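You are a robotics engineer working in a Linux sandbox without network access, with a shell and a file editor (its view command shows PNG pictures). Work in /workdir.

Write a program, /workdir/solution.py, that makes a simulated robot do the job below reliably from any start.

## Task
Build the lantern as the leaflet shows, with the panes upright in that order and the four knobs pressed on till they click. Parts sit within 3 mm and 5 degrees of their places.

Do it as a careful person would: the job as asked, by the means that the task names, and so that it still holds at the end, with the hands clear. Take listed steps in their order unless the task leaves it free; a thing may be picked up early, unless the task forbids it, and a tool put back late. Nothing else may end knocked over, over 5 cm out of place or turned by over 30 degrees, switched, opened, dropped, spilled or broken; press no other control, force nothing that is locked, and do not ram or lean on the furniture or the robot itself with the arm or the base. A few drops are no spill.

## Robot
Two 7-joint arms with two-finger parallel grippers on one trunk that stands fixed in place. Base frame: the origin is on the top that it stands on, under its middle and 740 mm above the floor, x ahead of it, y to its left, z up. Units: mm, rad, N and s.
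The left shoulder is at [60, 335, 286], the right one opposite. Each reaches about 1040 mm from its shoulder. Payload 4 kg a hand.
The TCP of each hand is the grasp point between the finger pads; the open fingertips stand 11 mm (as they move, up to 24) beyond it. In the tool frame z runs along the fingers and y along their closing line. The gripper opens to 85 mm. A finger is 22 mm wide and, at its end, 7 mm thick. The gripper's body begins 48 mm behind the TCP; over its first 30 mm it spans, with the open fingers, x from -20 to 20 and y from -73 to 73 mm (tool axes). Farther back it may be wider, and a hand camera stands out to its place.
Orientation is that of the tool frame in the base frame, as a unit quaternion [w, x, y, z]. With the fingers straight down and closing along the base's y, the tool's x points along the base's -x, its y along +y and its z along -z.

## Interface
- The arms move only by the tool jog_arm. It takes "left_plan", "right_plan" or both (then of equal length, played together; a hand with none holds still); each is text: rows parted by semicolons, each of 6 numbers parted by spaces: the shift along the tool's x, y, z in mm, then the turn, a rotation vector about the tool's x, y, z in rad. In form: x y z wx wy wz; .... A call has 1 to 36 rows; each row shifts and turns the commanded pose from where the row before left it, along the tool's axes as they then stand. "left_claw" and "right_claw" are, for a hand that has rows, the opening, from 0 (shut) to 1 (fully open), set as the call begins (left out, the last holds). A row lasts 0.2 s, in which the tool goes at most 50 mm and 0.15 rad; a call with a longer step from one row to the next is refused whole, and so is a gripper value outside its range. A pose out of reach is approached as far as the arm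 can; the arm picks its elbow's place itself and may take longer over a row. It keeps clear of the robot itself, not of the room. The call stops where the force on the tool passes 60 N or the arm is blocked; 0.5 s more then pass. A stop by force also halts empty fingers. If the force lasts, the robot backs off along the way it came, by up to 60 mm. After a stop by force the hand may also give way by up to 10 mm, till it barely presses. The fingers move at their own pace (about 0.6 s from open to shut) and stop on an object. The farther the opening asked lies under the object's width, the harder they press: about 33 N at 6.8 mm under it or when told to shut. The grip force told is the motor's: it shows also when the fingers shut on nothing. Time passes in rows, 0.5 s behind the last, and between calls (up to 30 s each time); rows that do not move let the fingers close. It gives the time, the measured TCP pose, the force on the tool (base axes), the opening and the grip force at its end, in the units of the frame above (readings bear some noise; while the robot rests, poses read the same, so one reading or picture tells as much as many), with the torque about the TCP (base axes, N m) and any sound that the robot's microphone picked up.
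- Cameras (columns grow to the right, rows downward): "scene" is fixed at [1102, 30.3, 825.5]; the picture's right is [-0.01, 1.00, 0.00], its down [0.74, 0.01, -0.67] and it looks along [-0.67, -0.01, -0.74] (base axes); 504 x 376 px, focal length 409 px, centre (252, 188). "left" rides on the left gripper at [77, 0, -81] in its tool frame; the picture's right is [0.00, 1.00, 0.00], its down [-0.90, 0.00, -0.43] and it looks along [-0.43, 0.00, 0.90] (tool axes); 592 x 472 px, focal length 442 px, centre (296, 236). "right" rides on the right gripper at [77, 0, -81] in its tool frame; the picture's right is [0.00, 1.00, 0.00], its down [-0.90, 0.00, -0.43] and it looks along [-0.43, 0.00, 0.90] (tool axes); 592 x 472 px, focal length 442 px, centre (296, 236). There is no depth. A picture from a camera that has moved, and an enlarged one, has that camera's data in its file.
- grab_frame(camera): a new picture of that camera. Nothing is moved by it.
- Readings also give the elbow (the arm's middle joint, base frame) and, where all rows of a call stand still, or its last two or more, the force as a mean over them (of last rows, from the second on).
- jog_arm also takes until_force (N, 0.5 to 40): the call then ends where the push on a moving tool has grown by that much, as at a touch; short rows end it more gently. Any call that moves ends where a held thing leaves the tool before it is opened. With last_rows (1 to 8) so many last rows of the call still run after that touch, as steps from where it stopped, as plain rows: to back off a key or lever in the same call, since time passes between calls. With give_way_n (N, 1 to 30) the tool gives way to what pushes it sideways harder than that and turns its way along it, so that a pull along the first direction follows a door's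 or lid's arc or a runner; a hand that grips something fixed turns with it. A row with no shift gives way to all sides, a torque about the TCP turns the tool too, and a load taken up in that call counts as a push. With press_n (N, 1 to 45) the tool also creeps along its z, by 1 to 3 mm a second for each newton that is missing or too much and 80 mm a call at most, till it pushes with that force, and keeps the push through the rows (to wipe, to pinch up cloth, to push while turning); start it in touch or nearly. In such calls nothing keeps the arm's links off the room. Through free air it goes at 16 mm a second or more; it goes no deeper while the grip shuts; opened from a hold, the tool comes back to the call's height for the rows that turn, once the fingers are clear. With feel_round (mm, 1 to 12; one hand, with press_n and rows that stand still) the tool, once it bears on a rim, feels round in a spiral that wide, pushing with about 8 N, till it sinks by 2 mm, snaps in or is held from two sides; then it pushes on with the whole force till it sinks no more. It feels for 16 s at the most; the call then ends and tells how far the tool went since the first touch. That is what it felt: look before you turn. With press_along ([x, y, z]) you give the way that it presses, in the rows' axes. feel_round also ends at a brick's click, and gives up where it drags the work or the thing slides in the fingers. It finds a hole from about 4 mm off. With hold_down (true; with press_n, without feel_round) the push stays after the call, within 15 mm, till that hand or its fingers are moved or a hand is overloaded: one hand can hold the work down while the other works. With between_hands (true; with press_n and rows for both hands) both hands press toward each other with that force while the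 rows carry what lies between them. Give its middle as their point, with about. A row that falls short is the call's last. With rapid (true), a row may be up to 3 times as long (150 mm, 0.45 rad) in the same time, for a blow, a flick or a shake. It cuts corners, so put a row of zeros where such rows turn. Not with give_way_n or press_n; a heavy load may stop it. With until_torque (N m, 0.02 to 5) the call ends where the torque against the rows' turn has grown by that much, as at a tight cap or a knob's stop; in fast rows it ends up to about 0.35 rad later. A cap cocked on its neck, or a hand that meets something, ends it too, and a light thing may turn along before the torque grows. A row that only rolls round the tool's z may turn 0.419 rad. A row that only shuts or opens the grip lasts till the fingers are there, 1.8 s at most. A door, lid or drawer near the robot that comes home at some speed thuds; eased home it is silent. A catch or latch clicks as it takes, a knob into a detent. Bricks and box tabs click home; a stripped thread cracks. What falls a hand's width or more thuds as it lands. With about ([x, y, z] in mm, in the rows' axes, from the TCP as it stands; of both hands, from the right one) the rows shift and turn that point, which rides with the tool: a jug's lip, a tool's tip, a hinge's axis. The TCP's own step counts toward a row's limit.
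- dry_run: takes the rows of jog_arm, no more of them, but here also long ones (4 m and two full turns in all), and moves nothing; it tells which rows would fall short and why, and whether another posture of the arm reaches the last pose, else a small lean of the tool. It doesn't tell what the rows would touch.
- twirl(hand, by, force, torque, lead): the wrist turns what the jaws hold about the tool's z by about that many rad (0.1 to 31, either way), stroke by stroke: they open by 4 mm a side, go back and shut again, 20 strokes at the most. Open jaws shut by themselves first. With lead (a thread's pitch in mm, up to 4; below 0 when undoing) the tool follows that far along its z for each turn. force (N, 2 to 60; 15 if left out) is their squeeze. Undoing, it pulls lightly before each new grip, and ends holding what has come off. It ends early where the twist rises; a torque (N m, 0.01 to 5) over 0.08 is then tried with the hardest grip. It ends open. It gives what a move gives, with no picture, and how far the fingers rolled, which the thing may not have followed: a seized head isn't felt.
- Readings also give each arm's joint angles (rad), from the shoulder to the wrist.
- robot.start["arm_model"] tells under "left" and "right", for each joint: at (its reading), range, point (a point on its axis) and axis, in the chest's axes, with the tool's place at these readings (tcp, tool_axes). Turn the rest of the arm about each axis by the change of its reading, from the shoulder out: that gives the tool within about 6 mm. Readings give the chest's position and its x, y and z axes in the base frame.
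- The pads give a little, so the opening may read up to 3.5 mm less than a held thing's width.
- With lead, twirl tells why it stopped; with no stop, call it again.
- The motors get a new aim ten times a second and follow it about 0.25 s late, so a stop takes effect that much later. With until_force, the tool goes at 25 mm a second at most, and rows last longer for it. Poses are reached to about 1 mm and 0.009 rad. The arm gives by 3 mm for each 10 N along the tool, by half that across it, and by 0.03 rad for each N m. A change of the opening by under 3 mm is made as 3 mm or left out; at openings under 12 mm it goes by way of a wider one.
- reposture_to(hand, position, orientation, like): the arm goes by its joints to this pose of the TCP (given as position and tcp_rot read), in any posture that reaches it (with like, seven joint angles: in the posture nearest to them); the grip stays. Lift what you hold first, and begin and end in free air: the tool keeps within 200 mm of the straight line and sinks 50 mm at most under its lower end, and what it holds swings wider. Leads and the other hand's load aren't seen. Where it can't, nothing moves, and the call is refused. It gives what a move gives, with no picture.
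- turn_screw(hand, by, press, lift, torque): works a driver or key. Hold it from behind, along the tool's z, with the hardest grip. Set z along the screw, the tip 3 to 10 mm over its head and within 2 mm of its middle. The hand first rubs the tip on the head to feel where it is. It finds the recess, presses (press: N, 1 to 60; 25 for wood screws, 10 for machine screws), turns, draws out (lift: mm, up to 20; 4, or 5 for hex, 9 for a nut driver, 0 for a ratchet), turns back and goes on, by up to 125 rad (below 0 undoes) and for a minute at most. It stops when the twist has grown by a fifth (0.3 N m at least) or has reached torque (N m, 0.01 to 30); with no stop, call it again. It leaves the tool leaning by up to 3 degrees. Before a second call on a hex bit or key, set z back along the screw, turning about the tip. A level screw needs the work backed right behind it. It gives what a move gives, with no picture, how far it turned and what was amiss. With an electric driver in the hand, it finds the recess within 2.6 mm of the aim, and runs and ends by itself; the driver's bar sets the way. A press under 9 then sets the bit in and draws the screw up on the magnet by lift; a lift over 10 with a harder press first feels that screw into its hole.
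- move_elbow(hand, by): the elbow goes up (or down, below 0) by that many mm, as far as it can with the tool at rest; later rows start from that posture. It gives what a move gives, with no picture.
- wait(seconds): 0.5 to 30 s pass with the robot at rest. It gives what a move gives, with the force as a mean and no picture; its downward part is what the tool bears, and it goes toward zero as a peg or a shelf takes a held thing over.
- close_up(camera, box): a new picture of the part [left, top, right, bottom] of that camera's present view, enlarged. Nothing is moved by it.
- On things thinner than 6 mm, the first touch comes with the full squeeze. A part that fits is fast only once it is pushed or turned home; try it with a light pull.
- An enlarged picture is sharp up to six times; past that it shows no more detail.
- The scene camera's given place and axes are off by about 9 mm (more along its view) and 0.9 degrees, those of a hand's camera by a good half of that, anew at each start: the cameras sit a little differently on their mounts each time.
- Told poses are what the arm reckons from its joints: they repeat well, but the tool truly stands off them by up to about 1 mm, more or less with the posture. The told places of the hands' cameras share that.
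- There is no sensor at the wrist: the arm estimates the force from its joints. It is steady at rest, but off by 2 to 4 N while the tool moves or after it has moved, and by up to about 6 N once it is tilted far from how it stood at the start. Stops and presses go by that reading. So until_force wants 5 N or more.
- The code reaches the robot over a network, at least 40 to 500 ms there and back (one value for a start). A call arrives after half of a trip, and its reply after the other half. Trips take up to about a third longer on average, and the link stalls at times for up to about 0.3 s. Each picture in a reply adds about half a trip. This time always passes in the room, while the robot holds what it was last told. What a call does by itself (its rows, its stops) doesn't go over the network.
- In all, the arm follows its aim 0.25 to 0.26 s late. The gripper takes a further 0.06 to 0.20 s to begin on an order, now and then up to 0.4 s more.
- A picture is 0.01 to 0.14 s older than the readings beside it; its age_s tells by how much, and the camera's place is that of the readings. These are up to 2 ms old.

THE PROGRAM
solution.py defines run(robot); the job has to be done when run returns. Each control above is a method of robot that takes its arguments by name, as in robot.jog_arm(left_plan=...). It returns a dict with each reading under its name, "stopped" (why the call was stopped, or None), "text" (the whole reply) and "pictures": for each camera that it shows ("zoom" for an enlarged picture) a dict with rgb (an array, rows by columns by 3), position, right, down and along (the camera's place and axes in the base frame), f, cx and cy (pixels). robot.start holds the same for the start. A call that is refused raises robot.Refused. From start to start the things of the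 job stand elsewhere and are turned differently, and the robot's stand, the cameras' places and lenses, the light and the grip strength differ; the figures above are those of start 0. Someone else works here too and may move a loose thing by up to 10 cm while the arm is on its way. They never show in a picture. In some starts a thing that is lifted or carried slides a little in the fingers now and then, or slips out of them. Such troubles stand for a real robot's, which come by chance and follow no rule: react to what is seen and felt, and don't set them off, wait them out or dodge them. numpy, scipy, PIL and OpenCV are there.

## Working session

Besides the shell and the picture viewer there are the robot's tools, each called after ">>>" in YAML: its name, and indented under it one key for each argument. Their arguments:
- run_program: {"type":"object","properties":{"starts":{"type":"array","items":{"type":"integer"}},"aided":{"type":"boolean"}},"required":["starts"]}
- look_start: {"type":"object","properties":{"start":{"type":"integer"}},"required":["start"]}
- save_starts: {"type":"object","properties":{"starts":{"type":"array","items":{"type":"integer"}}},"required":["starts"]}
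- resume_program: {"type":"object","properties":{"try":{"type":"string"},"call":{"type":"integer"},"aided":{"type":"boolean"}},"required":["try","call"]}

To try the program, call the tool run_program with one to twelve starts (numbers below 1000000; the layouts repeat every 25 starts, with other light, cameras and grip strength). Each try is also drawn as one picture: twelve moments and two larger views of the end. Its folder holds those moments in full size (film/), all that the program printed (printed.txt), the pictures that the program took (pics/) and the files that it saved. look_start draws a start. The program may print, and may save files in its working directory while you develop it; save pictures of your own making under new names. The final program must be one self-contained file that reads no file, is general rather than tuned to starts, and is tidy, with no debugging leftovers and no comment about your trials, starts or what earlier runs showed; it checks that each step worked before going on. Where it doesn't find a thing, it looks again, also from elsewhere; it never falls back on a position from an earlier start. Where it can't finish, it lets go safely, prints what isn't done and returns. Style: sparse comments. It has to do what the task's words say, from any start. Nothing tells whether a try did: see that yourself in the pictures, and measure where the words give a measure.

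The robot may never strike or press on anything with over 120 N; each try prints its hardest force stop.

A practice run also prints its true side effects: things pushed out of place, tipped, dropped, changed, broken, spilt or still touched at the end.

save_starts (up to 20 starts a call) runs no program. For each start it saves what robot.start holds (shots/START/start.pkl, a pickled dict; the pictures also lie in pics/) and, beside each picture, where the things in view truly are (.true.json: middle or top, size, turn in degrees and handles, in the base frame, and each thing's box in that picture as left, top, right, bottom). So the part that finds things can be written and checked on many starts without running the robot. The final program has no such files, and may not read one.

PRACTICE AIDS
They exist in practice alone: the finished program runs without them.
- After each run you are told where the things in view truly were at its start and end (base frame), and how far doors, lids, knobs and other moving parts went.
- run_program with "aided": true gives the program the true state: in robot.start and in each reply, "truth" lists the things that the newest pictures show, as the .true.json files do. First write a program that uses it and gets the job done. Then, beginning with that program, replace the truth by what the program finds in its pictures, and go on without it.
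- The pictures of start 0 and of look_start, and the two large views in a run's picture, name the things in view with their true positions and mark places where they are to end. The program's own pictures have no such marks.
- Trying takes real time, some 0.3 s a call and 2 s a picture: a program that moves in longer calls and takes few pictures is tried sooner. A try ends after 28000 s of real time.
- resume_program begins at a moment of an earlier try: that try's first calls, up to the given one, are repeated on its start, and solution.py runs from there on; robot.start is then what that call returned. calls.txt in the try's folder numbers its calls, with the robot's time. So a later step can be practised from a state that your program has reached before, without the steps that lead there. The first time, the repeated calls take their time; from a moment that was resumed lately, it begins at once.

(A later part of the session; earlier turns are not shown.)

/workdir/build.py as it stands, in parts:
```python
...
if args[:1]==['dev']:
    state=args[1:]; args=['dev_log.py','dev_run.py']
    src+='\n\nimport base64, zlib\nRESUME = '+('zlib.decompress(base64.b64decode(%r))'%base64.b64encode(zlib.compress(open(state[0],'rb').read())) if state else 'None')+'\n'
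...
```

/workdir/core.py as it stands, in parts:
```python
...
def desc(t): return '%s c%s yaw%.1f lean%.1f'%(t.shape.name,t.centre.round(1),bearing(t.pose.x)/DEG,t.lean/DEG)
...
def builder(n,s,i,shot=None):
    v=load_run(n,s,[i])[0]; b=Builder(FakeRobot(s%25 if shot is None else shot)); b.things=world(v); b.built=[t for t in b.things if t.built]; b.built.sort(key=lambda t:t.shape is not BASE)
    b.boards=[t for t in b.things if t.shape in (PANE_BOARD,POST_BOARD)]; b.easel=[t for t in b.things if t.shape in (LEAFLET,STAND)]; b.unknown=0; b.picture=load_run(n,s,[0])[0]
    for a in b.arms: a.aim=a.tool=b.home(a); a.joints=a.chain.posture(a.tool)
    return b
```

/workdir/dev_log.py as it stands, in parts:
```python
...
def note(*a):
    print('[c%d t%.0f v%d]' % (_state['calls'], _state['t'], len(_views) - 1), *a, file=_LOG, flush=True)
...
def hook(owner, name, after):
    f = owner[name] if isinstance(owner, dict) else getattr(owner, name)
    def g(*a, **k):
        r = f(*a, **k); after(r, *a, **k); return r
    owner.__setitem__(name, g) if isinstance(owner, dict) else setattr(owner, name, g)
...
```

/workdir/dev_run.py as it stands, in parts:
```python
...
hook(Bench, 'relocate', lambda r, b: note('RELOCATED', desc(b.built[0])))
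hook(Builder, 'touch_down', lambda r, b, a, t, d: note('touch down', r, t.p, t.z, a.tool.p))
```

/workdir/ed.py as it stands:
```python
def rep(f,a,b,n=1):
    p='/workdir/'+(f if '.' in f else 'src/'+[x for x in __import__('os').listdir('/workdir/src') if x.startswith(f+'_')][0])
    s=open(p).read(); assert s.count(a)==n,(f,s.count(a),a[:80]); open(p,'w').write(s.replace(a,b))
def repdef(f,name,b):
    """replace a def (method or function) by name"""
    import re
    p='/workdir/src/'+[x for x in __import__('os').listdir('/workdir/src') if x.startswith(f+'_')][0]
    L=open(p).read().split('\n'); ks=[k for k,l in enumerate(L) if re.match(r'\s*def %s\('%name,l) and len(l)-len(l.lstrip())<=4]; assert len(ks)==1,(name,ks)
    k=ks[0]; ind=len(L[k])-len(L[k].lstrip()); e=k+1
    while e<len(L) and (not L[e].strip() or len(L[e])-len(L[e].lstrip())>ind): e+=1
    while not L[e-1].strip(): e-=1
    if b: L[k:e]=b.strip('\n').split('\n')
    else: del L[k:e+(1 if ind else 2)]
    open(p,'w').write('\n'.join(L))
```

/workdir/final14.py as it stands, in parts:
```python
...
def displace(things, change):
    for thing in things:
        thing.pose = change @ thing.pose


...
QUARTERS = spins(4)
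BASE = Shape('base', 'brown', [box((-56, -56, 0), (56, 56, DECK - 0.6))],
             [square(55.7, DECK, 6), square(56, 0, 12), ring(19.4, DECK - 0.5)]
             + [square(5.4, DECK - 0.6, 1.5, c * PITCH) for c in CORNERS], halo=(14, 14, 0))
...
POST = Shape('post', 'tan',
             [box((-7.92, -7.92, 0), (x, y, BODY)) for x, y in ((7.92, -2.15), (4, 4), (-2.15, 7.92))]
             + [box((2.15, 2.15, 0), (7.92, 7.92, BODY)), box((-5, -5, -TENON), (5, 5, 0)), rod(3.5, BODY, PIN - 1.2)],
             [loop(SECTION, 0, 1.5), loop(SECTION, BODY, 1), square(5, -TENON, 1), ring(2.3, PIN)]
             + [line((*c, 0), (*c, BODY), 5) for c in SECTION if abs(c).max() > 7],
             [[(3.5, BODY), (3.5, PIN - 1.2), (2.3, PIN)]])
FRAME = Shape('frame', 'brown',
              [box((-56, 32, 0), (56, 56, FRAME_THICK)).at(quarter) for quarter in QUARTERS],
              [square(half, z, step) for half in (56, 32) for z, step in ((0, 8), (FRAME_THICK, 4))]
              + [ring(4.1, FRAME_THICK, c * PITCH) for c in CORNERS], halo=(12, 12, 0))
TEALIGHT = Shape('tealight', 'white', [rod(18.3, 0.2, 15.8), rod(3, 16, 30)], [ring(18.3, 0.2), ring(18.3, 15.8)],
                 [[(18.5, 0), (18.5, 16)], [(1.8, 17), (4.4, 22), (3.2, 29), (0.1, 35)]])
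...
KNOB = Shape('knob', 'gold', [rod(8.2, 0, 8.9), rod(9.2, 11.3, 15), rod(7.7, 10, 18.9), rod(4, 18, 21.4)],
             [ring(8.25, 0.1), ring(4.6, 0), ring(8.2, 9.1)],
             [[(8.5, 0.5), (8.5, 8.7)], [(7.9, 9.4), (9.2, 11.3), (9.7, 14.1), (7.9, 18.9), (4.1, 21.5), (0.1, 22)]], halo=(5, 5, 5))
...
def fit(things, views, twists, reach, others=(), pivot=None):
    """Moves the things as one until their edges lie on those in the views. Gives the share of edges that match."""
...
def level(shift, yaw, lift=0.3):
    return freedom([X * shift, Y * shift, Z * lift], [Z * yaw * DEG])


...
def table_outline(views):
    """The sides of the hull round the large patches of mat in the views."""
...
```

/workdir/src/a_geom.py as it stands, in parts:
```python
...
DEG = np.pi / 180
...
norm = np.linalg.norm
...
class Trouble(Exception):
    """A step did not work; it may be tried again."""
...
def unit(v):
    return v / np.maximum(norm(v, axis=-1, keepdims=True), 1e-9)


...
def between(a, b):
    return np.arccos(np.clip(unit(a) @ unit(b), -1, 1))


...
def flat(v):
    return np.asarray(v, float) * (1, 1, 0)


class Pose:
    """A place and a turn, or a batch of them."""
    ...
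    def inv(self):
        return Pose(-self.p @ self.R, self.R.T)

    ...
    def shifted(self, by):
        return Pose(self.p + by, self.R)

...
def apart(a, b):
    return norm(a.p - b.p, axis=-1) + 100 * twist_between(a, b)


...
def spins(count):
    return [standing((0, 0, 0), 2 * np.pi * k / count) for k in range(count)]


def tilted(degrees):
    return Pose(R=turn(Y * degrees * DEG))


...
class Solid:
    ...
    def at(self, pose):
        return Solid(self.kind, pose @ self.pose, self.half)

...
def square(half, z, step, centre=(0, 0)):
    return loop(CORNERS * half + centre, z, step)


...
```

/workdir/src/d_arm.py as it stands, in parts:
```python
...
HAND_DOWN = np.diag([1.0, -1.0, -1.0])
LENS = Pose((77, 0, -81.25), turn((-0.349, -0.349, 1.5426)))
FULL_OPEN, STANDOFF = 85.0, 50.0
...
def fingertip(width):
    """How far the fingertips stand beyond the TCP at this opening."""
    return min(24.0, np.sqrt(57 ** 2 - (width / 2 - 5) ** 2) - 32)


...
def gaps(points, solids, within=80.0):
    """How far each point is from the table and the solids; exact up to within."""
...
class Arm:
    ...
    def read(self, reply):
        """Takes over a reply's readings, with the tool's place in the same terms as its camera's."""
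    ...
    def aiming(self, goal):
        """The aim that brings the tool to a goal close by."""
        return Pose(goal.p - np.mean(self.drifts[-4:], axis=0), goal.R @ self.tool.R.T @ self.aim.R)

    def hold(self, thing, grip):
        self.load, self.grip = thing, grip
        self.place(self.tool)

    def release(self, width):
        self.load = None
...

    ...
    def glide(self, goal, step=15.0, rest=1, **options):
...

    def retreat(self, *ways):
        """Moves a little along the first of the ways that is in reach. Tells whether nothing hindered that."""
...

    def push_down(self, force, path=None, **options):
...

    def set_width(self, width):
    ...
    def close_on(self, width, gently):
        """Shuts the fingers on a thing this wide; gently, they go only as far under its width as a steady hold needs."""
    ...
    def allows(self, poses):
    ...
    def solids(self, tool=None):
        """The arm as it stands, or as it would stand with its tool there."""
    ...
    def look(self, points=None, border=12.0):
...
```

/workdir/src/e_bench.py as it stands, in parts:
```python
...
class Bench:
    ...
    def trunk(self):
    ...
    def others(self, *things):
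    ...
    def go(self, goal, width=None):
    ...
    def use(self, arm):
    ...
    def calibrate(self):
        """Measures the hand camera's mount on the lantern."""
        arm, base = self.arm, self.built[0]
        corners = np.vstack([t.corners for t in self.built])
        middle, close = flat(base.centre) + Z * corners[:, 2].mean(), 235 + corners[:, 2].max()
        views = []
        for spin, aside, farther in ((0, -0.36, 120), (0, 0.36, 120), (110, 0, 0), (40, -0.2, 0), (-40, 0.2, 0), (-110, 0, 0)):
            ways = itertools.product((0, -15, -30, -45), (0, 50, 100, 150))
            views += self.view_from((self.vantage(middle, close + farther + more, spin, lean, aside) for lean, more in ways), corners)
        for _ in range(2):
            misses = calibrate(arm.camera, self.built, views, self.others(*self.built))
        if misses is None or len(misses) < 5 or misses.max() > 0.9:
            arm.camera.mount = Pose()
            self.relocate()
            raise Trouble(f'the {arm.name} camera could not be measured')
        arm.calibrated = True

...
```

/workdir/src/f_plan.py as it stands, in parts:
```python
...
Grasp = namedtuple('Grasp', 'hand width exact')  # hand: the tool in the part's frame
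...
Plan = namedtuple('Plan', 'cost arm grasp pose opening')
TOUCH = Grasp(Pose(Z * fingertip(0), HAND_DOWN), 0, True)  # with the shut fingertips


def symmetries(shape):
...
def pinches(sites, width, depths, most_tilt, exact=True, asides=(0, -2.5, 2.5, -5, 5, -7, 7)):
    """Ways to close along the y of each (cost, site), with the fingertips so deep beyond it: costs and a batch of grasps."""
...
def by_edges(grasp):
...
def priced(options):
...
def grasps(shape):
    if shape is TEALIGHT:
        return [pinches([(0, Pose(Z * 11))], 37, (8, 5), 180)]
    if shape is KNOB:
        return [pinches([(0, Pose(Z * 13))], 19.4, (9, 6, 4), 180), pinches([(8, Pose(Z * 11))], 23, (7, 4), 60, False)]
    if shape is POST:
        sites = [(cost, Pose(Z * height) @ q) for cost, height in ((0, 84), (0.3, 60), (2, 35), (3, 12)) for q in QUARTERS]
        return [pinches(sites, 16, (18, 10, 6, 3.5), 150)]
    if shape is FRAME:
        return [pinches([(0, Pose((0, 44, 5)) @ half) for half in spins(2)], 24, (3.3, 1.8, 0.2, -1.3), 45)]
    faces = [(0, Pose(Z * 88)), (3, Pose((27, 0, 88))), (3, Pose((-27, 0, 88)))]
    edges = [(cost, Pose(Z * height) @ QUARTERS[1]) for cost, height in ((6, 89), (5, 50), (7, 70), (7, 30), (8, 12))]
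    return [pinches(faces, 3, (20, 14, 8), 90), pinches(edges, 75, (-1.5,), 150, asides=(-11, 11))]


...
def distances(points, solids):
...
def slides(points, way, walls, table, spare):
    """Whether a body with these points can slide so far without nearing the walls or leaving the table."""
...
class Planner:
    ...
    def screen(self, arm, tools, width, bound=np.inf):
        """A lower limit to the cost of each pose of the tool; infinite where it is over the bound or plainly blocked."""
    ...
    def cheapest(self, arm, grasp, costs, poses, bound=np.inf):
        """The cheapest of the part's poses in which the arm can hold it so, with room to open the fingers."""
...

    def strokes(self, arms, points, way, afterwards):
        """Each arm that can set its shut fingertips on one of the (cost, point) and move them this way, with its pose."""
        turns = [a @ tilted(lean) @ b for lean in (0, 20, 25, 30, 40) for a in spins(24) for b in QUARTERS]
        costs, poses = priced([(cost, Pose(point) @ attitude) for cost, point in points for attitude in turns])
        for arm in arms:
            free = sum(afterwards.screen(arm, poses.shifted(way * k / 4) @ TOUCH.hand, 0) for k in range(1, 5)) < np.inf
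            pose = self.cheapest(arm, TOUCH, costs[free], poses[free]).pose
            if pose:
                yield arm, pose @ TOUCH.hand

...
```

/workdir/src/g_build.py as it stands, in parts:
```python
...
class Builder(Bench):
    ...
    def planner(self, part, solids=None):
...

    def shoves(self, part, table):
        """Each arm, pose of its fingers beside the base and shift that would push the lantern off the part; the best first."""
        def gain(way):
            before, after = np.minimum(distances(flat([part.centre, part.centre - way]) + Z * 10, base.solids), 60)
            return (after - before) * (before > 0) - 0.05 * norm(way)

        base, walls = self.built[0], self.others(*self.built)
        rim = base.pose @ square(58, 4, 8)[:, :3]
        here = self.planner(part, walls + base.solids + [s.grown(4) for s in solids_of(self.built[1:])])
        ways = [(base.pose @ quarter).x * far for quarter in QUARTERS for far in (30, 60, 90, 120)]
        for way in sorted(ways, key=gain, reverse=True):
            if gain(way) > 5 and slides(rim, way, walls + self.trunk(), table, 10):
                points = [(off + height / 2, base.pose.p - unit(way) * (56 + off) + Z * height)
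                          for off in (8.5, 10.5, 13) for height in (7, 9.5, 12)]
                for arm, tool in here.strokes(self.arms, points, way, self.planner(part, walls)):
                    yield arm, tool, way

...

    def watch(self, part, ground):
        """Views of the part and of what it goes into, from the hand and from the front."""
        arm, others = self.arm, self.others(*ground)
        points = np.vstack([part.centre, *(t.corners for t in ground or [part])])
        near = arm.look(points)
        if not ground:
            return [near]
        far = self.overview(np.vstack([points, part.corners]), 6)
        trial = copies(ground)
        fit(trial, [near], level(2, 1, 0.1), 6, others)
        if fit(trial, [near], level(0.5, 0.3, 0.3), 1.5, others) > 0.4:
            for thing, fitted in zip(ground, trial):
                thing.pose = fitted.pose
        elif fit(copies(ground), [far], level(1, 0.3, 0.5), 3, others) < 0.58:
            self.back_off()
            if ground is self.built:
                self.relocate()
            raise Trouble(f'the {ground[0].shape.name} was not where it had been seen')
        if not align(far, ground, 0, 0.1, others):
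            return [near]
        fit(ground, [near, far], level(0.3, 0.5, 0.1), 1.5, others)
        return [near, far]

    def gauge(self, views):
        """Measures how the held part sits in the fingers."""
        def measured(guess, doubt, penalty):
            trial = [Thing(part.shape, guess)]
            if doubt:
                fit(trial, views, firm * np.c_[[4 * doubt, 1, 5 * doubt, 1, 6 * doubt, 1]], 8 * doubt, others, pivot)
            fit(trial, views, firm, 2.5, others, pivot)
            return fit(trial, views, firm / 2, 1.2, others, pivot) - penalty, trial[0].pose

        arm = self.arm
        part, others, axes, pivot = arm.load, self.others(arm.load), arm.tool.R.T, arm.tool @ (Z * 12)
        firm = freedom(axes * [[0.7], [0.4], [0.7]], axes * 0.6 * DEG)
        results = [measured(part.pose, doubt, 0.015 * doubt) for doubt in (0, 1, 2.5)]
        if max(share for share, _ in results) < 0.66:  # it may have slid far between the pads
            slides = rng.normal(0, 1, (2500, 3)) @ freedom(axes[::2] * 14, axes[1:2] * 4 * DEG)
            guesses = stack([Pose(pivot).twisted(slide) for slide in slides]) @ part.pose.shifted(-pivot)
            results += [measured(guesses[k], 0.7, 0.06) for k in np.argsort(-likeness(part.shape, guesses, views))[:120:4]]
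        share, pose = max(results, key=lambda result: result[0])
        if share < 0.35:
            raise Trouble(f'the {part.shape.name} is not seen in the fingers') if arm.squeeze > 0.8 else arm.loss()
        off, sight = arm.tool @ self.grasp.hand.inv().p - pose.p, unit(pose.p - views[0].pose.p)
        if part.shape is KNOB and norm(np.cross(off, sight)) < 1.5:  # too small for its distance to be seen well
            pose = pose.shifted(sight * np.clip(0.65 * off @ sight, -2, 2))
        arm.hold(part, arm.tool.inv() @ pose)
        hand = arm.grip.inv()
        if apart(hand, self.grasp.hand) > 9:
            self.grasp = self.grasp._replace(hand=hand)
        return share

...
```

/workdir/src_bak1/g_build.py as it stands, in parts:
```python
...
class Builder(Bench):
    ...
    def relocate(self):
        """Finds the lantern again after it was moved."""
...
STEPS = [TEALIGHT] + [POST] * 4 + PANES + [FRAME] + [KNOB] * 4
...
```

```bash
cd /workdir && python3 - <<'EOF'
from ed import *
rep('f',"""        return [pinches([(0, Pose(Z * 13))], 19.4, (9, 6, 4), 180), pinches([(8, Pose(Z * 11))], 23, (7, 4), 60, False)]
""","""        costs, exact = pinches([(0, Pose(Z * 13))], 19.4, (9, 6, 4), 180)
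        side_on = abs((exact.hand @ LENS.p)[:, 2] - 13) < 28  # from there its distance and lean are hard to see
        return [(costs + 6 * side_on, exact), pinches([(8, Pose(Z * 11))], 23, (7, 4), 60, False)]
""")
rep('g',"""        off, sight = arm.tool @ self.grasp.hand.inv().p - pose.p, unit(pose.p - views[0].pose.p)
""","""        middle = pose @ part.shape.centre
        off, sight = arm.tool @ self.grasp.hand.inv() @ part.shape.centre - middle, unit(middle - views[0].pose.p)
""")
rep('g',"np.clip(0.65 * off @ sight, -2, 2)","np.clip(0.65 * off @ sight, -4, 4)")
rep('e',"""misses.max() > 0.9:
            arm.camera.mount = Pose()
            self.relocate()
""","""misses.max() > (1.4 if self.built[1:] else 0.9):
            arm.camera.mount = Pose()
            for other in self.arms:
                if other.calibrated:
                    self.use(other)
            self.relocate()
""")
rep('f',"""TOUCH = Grasp(Pose(Z * fingertip(0), HAND_DOWN), 0, True)  # with the shut fingertips
""","")
s=open('src/f_plan.py').read()
a=s.index("    def strokes(self")
s=s[:a]+'''    def strokes(self, arms, costs, tools, width, way, afterwards):
        """Each arm that can close its fingers in one of the tool's poses and then move this way, with that choice."""
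        for arm in arms:
            left = np.flatnonzero(self.screen(arm, tools, width) < np.inf)
            for share in (0.25, 0.5, 0.75, 1):
                left = left[afterwards.screen(arm, tools[left].shifted(way * share), width) < np.inf]
            choice = self.cheapest(arm, Grasp(Pose(), width, True), costs[left], tools[left])
            if choice.pose:
                yield arm, choice

    def drags(self, arms, table):
        """Each arm, pose of its shut fingers on the part and shift that would draw it into the open; the best first."""
        part = self.part
        floor = (part.pose @ part.shape.hull)[:, 2].min() + 4
        walls = [s for s in self.solids[arms[0]] if s.pose.p[2] + abs(s.pose.R[2]) @ s.half > floor]
        inside = part.pose @ part.shape.inside
        body = flat(inside) + Z * floor
        columns = np.vstack([part.centre, 0.3 * part.centre + 0.7 * inside[:8]])[:, None] + np.outer(np.arange(0, 30, 0.5), Z)
        tops = [column[np.argmax(gaps(column, part.solids) > 2)] for column in columns]
        hands = [a @ tilted(lean) @ b @ Pose(Z * fingertip(0), HAND_DOWN) for lean in (0, 20, 30, 40) for a in spins(24) for b in QUARTERS]
        costs, tools = priced([(norm(top - part.centre) / 6, hand.shifted(top)) for top in tops for hand in hands])
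        ways = [way for way in (40 * spin.x for spin in spins(24)) if slides(body, way, walls, table, 2)]
        for way in sorted(ways, key=lambda way: -np.minimum(distances(body + way, walls), 30).mean()):
            for arm, choice in self.strokes(arms, costs, tools, 0, way, self):
                yield arm, choice.pose, way
'''
open('src/f_plan.py','w').write(s)
s=open('src/g_build.py').read()
a=s.index("    def shoves(self"); b=s.index("    def watch(self")
s=s[:a]+'''    def hauls(self, part, table):
        """Each mounted part, plan to grip it and shift that would slide the lantern off a loose part; the best first."""
        def gain(way):
            before, after = np.minimum(distances(flat([part.centre, part.centre - way]) + Z * 10, base.solids), 75)
            return (after - before) * (before > 0) - 0.05 * norm(way)

        base, walls = self.built[0], self.others(*self.built)
        rim = base.pose @ square(58, 4, 8)[:, :3]
        ways = [spin.x * far for spin in spins(24) for far in (40, 70, 100)]
        ways = [way for way in ways if gain(way) > 10 and slides(rim, way, walls + self.trunk(), table, 12)]
        handles = [t for t in self.built if t.shape is FRAME] or [t for t in self.built if t.shape is POST]
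        for way, handle in itertools.product(sorted(ways, key=gain, reverse=True)[:6], handles):
            costs, (hands, width, _) = grasps(handle.shape)[0]
            here, there = self.planner(handle), self.planner(handle, walls)
            for pose in (handle.pose @ same for same in symmetries(handle.shape)[:2]):
                for arm, (cost, tool, opening) in here.strokes(self.arms, costs, pose @ hands, width, way, there):
                    yield handle, Plan(cost, arm, Grasp(pose.inv() @ tool, width, True), pose, opening), way

    def haul(self, handle, plan, way):
        arm = plan.arm
        self.grip(handle, plan)
        start = arm.tool.p
        arm.glide(arm.aim.shifted(way), 4, until_force=15)
        displace(self.built, Pose(flat(arm.tool.p - start)))
        arm.set_width(plan.opening)
        arm.glide(arm.aim.shifted(-STANDOFF * arm.aim.z), 10)

    def drag(self, arm, tool, way):
        self.failures.append(tool)
        self.use(arm)
        self.go(tool.shifted(Z * 30), 0)
        arm.glide(arm.aiming(tool.shifted(-Z * 8)), 2, 0, until_force=6)
        arm.push_down(6, arm.way(arm.aim.shifted(way), 3))
        arm.glide(arm.aim.shifted(Z * 30), 8)

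    def make_room(self, part):
        """Slides the lantern away from a part that no hand can take, or else draws the part into the open."""
        table, by_lantern = table_outline([self.picture]), self.by_lantern(part, 180)
        for move, ways in ((self.haul, self.hauls(part, table)), (self.drag, self.planner(part).drags(self.arms, table))):
            for way in ways:
                move(*way)
                if by_lantern:
                    self.relocate()
                return

    def grip(self, part, plan):
        """Shuts the fingers on the part. Gives the tool's pose that was aimed at."""
        _, arm, grasp, pose, opening = plan
        name, seen, goal = part.shape.name, part.pose, pose @ grasp.hand
        self.failures.append(goal)
        self.use(arm)
        self.go(goal.shifted(-STANDOFF * goal.z), opening)
        if fit([part], [arm.look(part.corners)], level(1.2, 0.5), 3.5, self.others(part)) < 0.4:
            self.failures.pop()
            self.spurned.append(part)
            raise Trouble(f'the {name} is no longer where it was seen')
        goal = part.pose @ seen.inv() @ goal
        arm.glide(arm.aiming(goal.shifted(-(STANDOFF - 12) * goal.z)), 6)
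        if not arm.allows([arm.aiming(goal)]) or (arm.glide(arm.aiming(goal), 4, until_force=8) and apart(arm.tool, goal) > 3):
            raise Trouble(f'the fingers did not get round the {name}')
        if by_edges(grasp):
            growth = (fingertip(grasp.width) - fingertip(opening)) * goal.z  # the fingers lengthen as they shut
            arm.glide(arm.aiming(goal.shifted(growth - Z * 4)), 0.8, until_force=6)
            arm.glide(arm.aim.shifted(-0.7 * growth), 2)
        arm.close_on(grasp.width, gently=part.shape is TEALIGHT)
        if arm.squeeze < 0.8 or not (-3.5 < arm.width - grasp.width < 2 if grasp.exact else arm.width > 15):
            arm.set_width(opening)
            raise Trouble(f'the fingers did not close well on the {name}')
        return goal

    def take(self, part):
        plan = self.plan(part)
        if plan is None:
            self.spurned.append(part)
            self.make_room(part)
            raise Trouble(f'the {part.shape.name} lies where no hand can take it')
        arm, grasp, goal = plan.arm, plan.grasp, self.grip(part, plan)
        slide = (goal.p - arm.tool.p) @ goal.R * (1, 0, 1)
        arm.hold(part, grasp.hand.inv().shifted(slide))
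        self.grasp = grasp._replace(hand=arm.grip.inv()) if by_edges(grasp) else grasp
        self.taken.append(goal)
        if not arm.retreat(Z, -goal.z):
            arm.release(plan.opening)
            raise Trouble(f'the {part.shape.name} is stuck')
        self.failures.pop()

'''+s[b:]
open('src/g_build.py','w').write(s)
s=open('dev_run.py').read()
s=s.replace("hook(Builder, 'touch_down', lambda r, b, a, t, d: note('touch down', r, t.p, t.z, a.tool.p))","hook(Builder, 'haul', lambda r, b, h, p, w: note('HAULED', h.shape.name, p.arm.name, w, desc(b.built[0])))\nhook(Builder, 'drag', lambda r, b, a, t, w: note('DRAGGED', a.name, t.p, w))")
open('dev_run.py','w').write(s)
EOF
sed -n 20,75p src/a_geom.py | grep -n "def shifted" -A3; grep -n "def spins" -A3 src/a_geom.py
cat > tp5.py <<'EOF'
from tp2 import *
for n,s,i,nb in eval(sys.argv[1]):
    b=builder(n,s,i)
    for a in b.arms: a.calibrated=True
    k=min((t for t in b.things if t.shape is KNOB and not t.built),key=lambda t:norm(t.centre-b.built[0].centre))
    b.built.sort(key=lambda t:([BASE]+STEPS).index(t.shape))
    for t in b.built[nb:]: b.things.remove(t)
    b.built=b.built[:nb]; table=table_outline([b.picture]); t0=time.time(); r=next(b.hauls(k,table),None); t1=time.time()-t0
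    if r:
        displace(b.built,Pose(r[2])); p=b.plan(k); tool=r[1].pose@r[1].grasp.hand
        print(s,nb,desc(k),r[0].shape.name,r[1].arm.name,r[2],'lean',round(between(tool.z,-Z)/DEG),tool.p,'then plan',p and round(p.cost),'%.1fs'%t1,flush=True)
    else: print(s,nb,'none; drag',next(b.planner(k).drags(b.arms,table),[0,0,None])[2],'%.1fs'%t1)
EOF
python3 tp5.py "[(47,279,161,14),(47,299,180,14),(47,296,165,14),(47,296,165,11),(47,296,165,9),(47,279,161,6),(47,279,161,10)]"
```

```text
117:def spins(count):
118-    return [standing((0, 0, 0), 2 * np.pi * k / count) for k in range(count)]
119-
120-
279 14 knob c[485.2 -70.2   9.4] yaw-89.3 lean82.1 frame right [-18.12 -67.61   0.  ] lean 1 [ 503.61 -160.8   145.98] then plan 13 0.3s
299 14 knob c[494.3 -90.4  11.4] yaw0.0 lean0.0 frame right [-18.12 -67.61   0.  ] lean 0 [ 490.31 -210.14  145.99] then plan 0 0.3s
296 14 knob c[332.  146.2   9.5] yaw29.3 lean82.8 frame right [ -0. -70.   0.] lean 0 [445.16 129.75 145.06] then plan 33 0.4s
296 11 knob c[332.  146.2   9.5] yaw29.3 lean82.8 frame right [ -0. -70.   0.] lean 0 [445.16 129.75 145.06] then plan 33 0.3s
296 9 knob c[332.  146.2   9.5] yaw29.3 lean82.8 post right [ -0. -70.   0.] lean 0 [351.66 108.2  109.86] then plan 13 3.7s
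279 6 knob c[485.2 -70.2   9.4] yaw-89.3 lean82.1 post right [-18.12 -67.61   0.  ] lean 0 [ 505.77 -118.5   109.05] then plan 13 2.0s
279 10 none; drag [ 38.64 -10.35   0.  ] 34.3s
```

```bash
cd /workdir; ls; wc -l src/*.py; cat sims.sh
```

```text
build.py
core.py
dev_data.py
dev_log.py
dev_pocket.txt
dev_run.py
ed.py
final14.py
lg.sh
lib0.py
meas.py
mk229.py
mont.py
old_geom.py
only_posts.txt
pics
pm.py
runs
seg.sh
shots
show.py
sim.py
sims.sh
solution.py
src
src_bak1
src_bak10
src_bak11
src_bak12
src_bak13
src_bak14
src_bak15
src_bak2
src_bak3
src_bak4
src_bak5
src_bak6
src_bak7
src_bak8
src_bak9
st.py
start0
t.py
t1.py
t2.py
t229.py
t3.py
t4.py
t5.py
t6.py
t7.py
t8.py
talign.py
tf.py
tg.py
tgauge.py
th.py
ti.py
tj.py
tk.py
tl.py
tleaf0.py
tleaf1.py
tleaf2.py
tleaf3.py
tm.py
tp.py
tp2.py
tp3.py
tp4.py
tp5.py
tpocket.py
tq.py
tr.py
ts.py
tt.py
tv.py
tw.py
tw2.py
tw3.py
tw4.py
ty.py
v
   233 src/a_geom.py
   128 src/b_shapes.py
   382 src/c_vision.py
   376 src/d_arm.py
   392 src/e_bench.py
   156 src/f_plan.py
   532 src/g_build.py
  2199 total
#!/bin/bash
# sims.sh "starts A" "starts B" options
export OMP_NUM_THREADS=1 OPENBLAS_NUM_THREADS=1; cd /workdir
(timeout 570 python3 sim.py $1 ${@:3} > /tmp/s1 2>&1 &  timeout 570 python3 sim.py $2 ${@:3} > /tmp/s2 2>&1; wait); cat /tmp/s1 /tmp/s2 | sed "s/'//g; s/ lies where no hand can take it/ NOHAND/g; s/ cpu.*takes//" | cut -c1-260
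```

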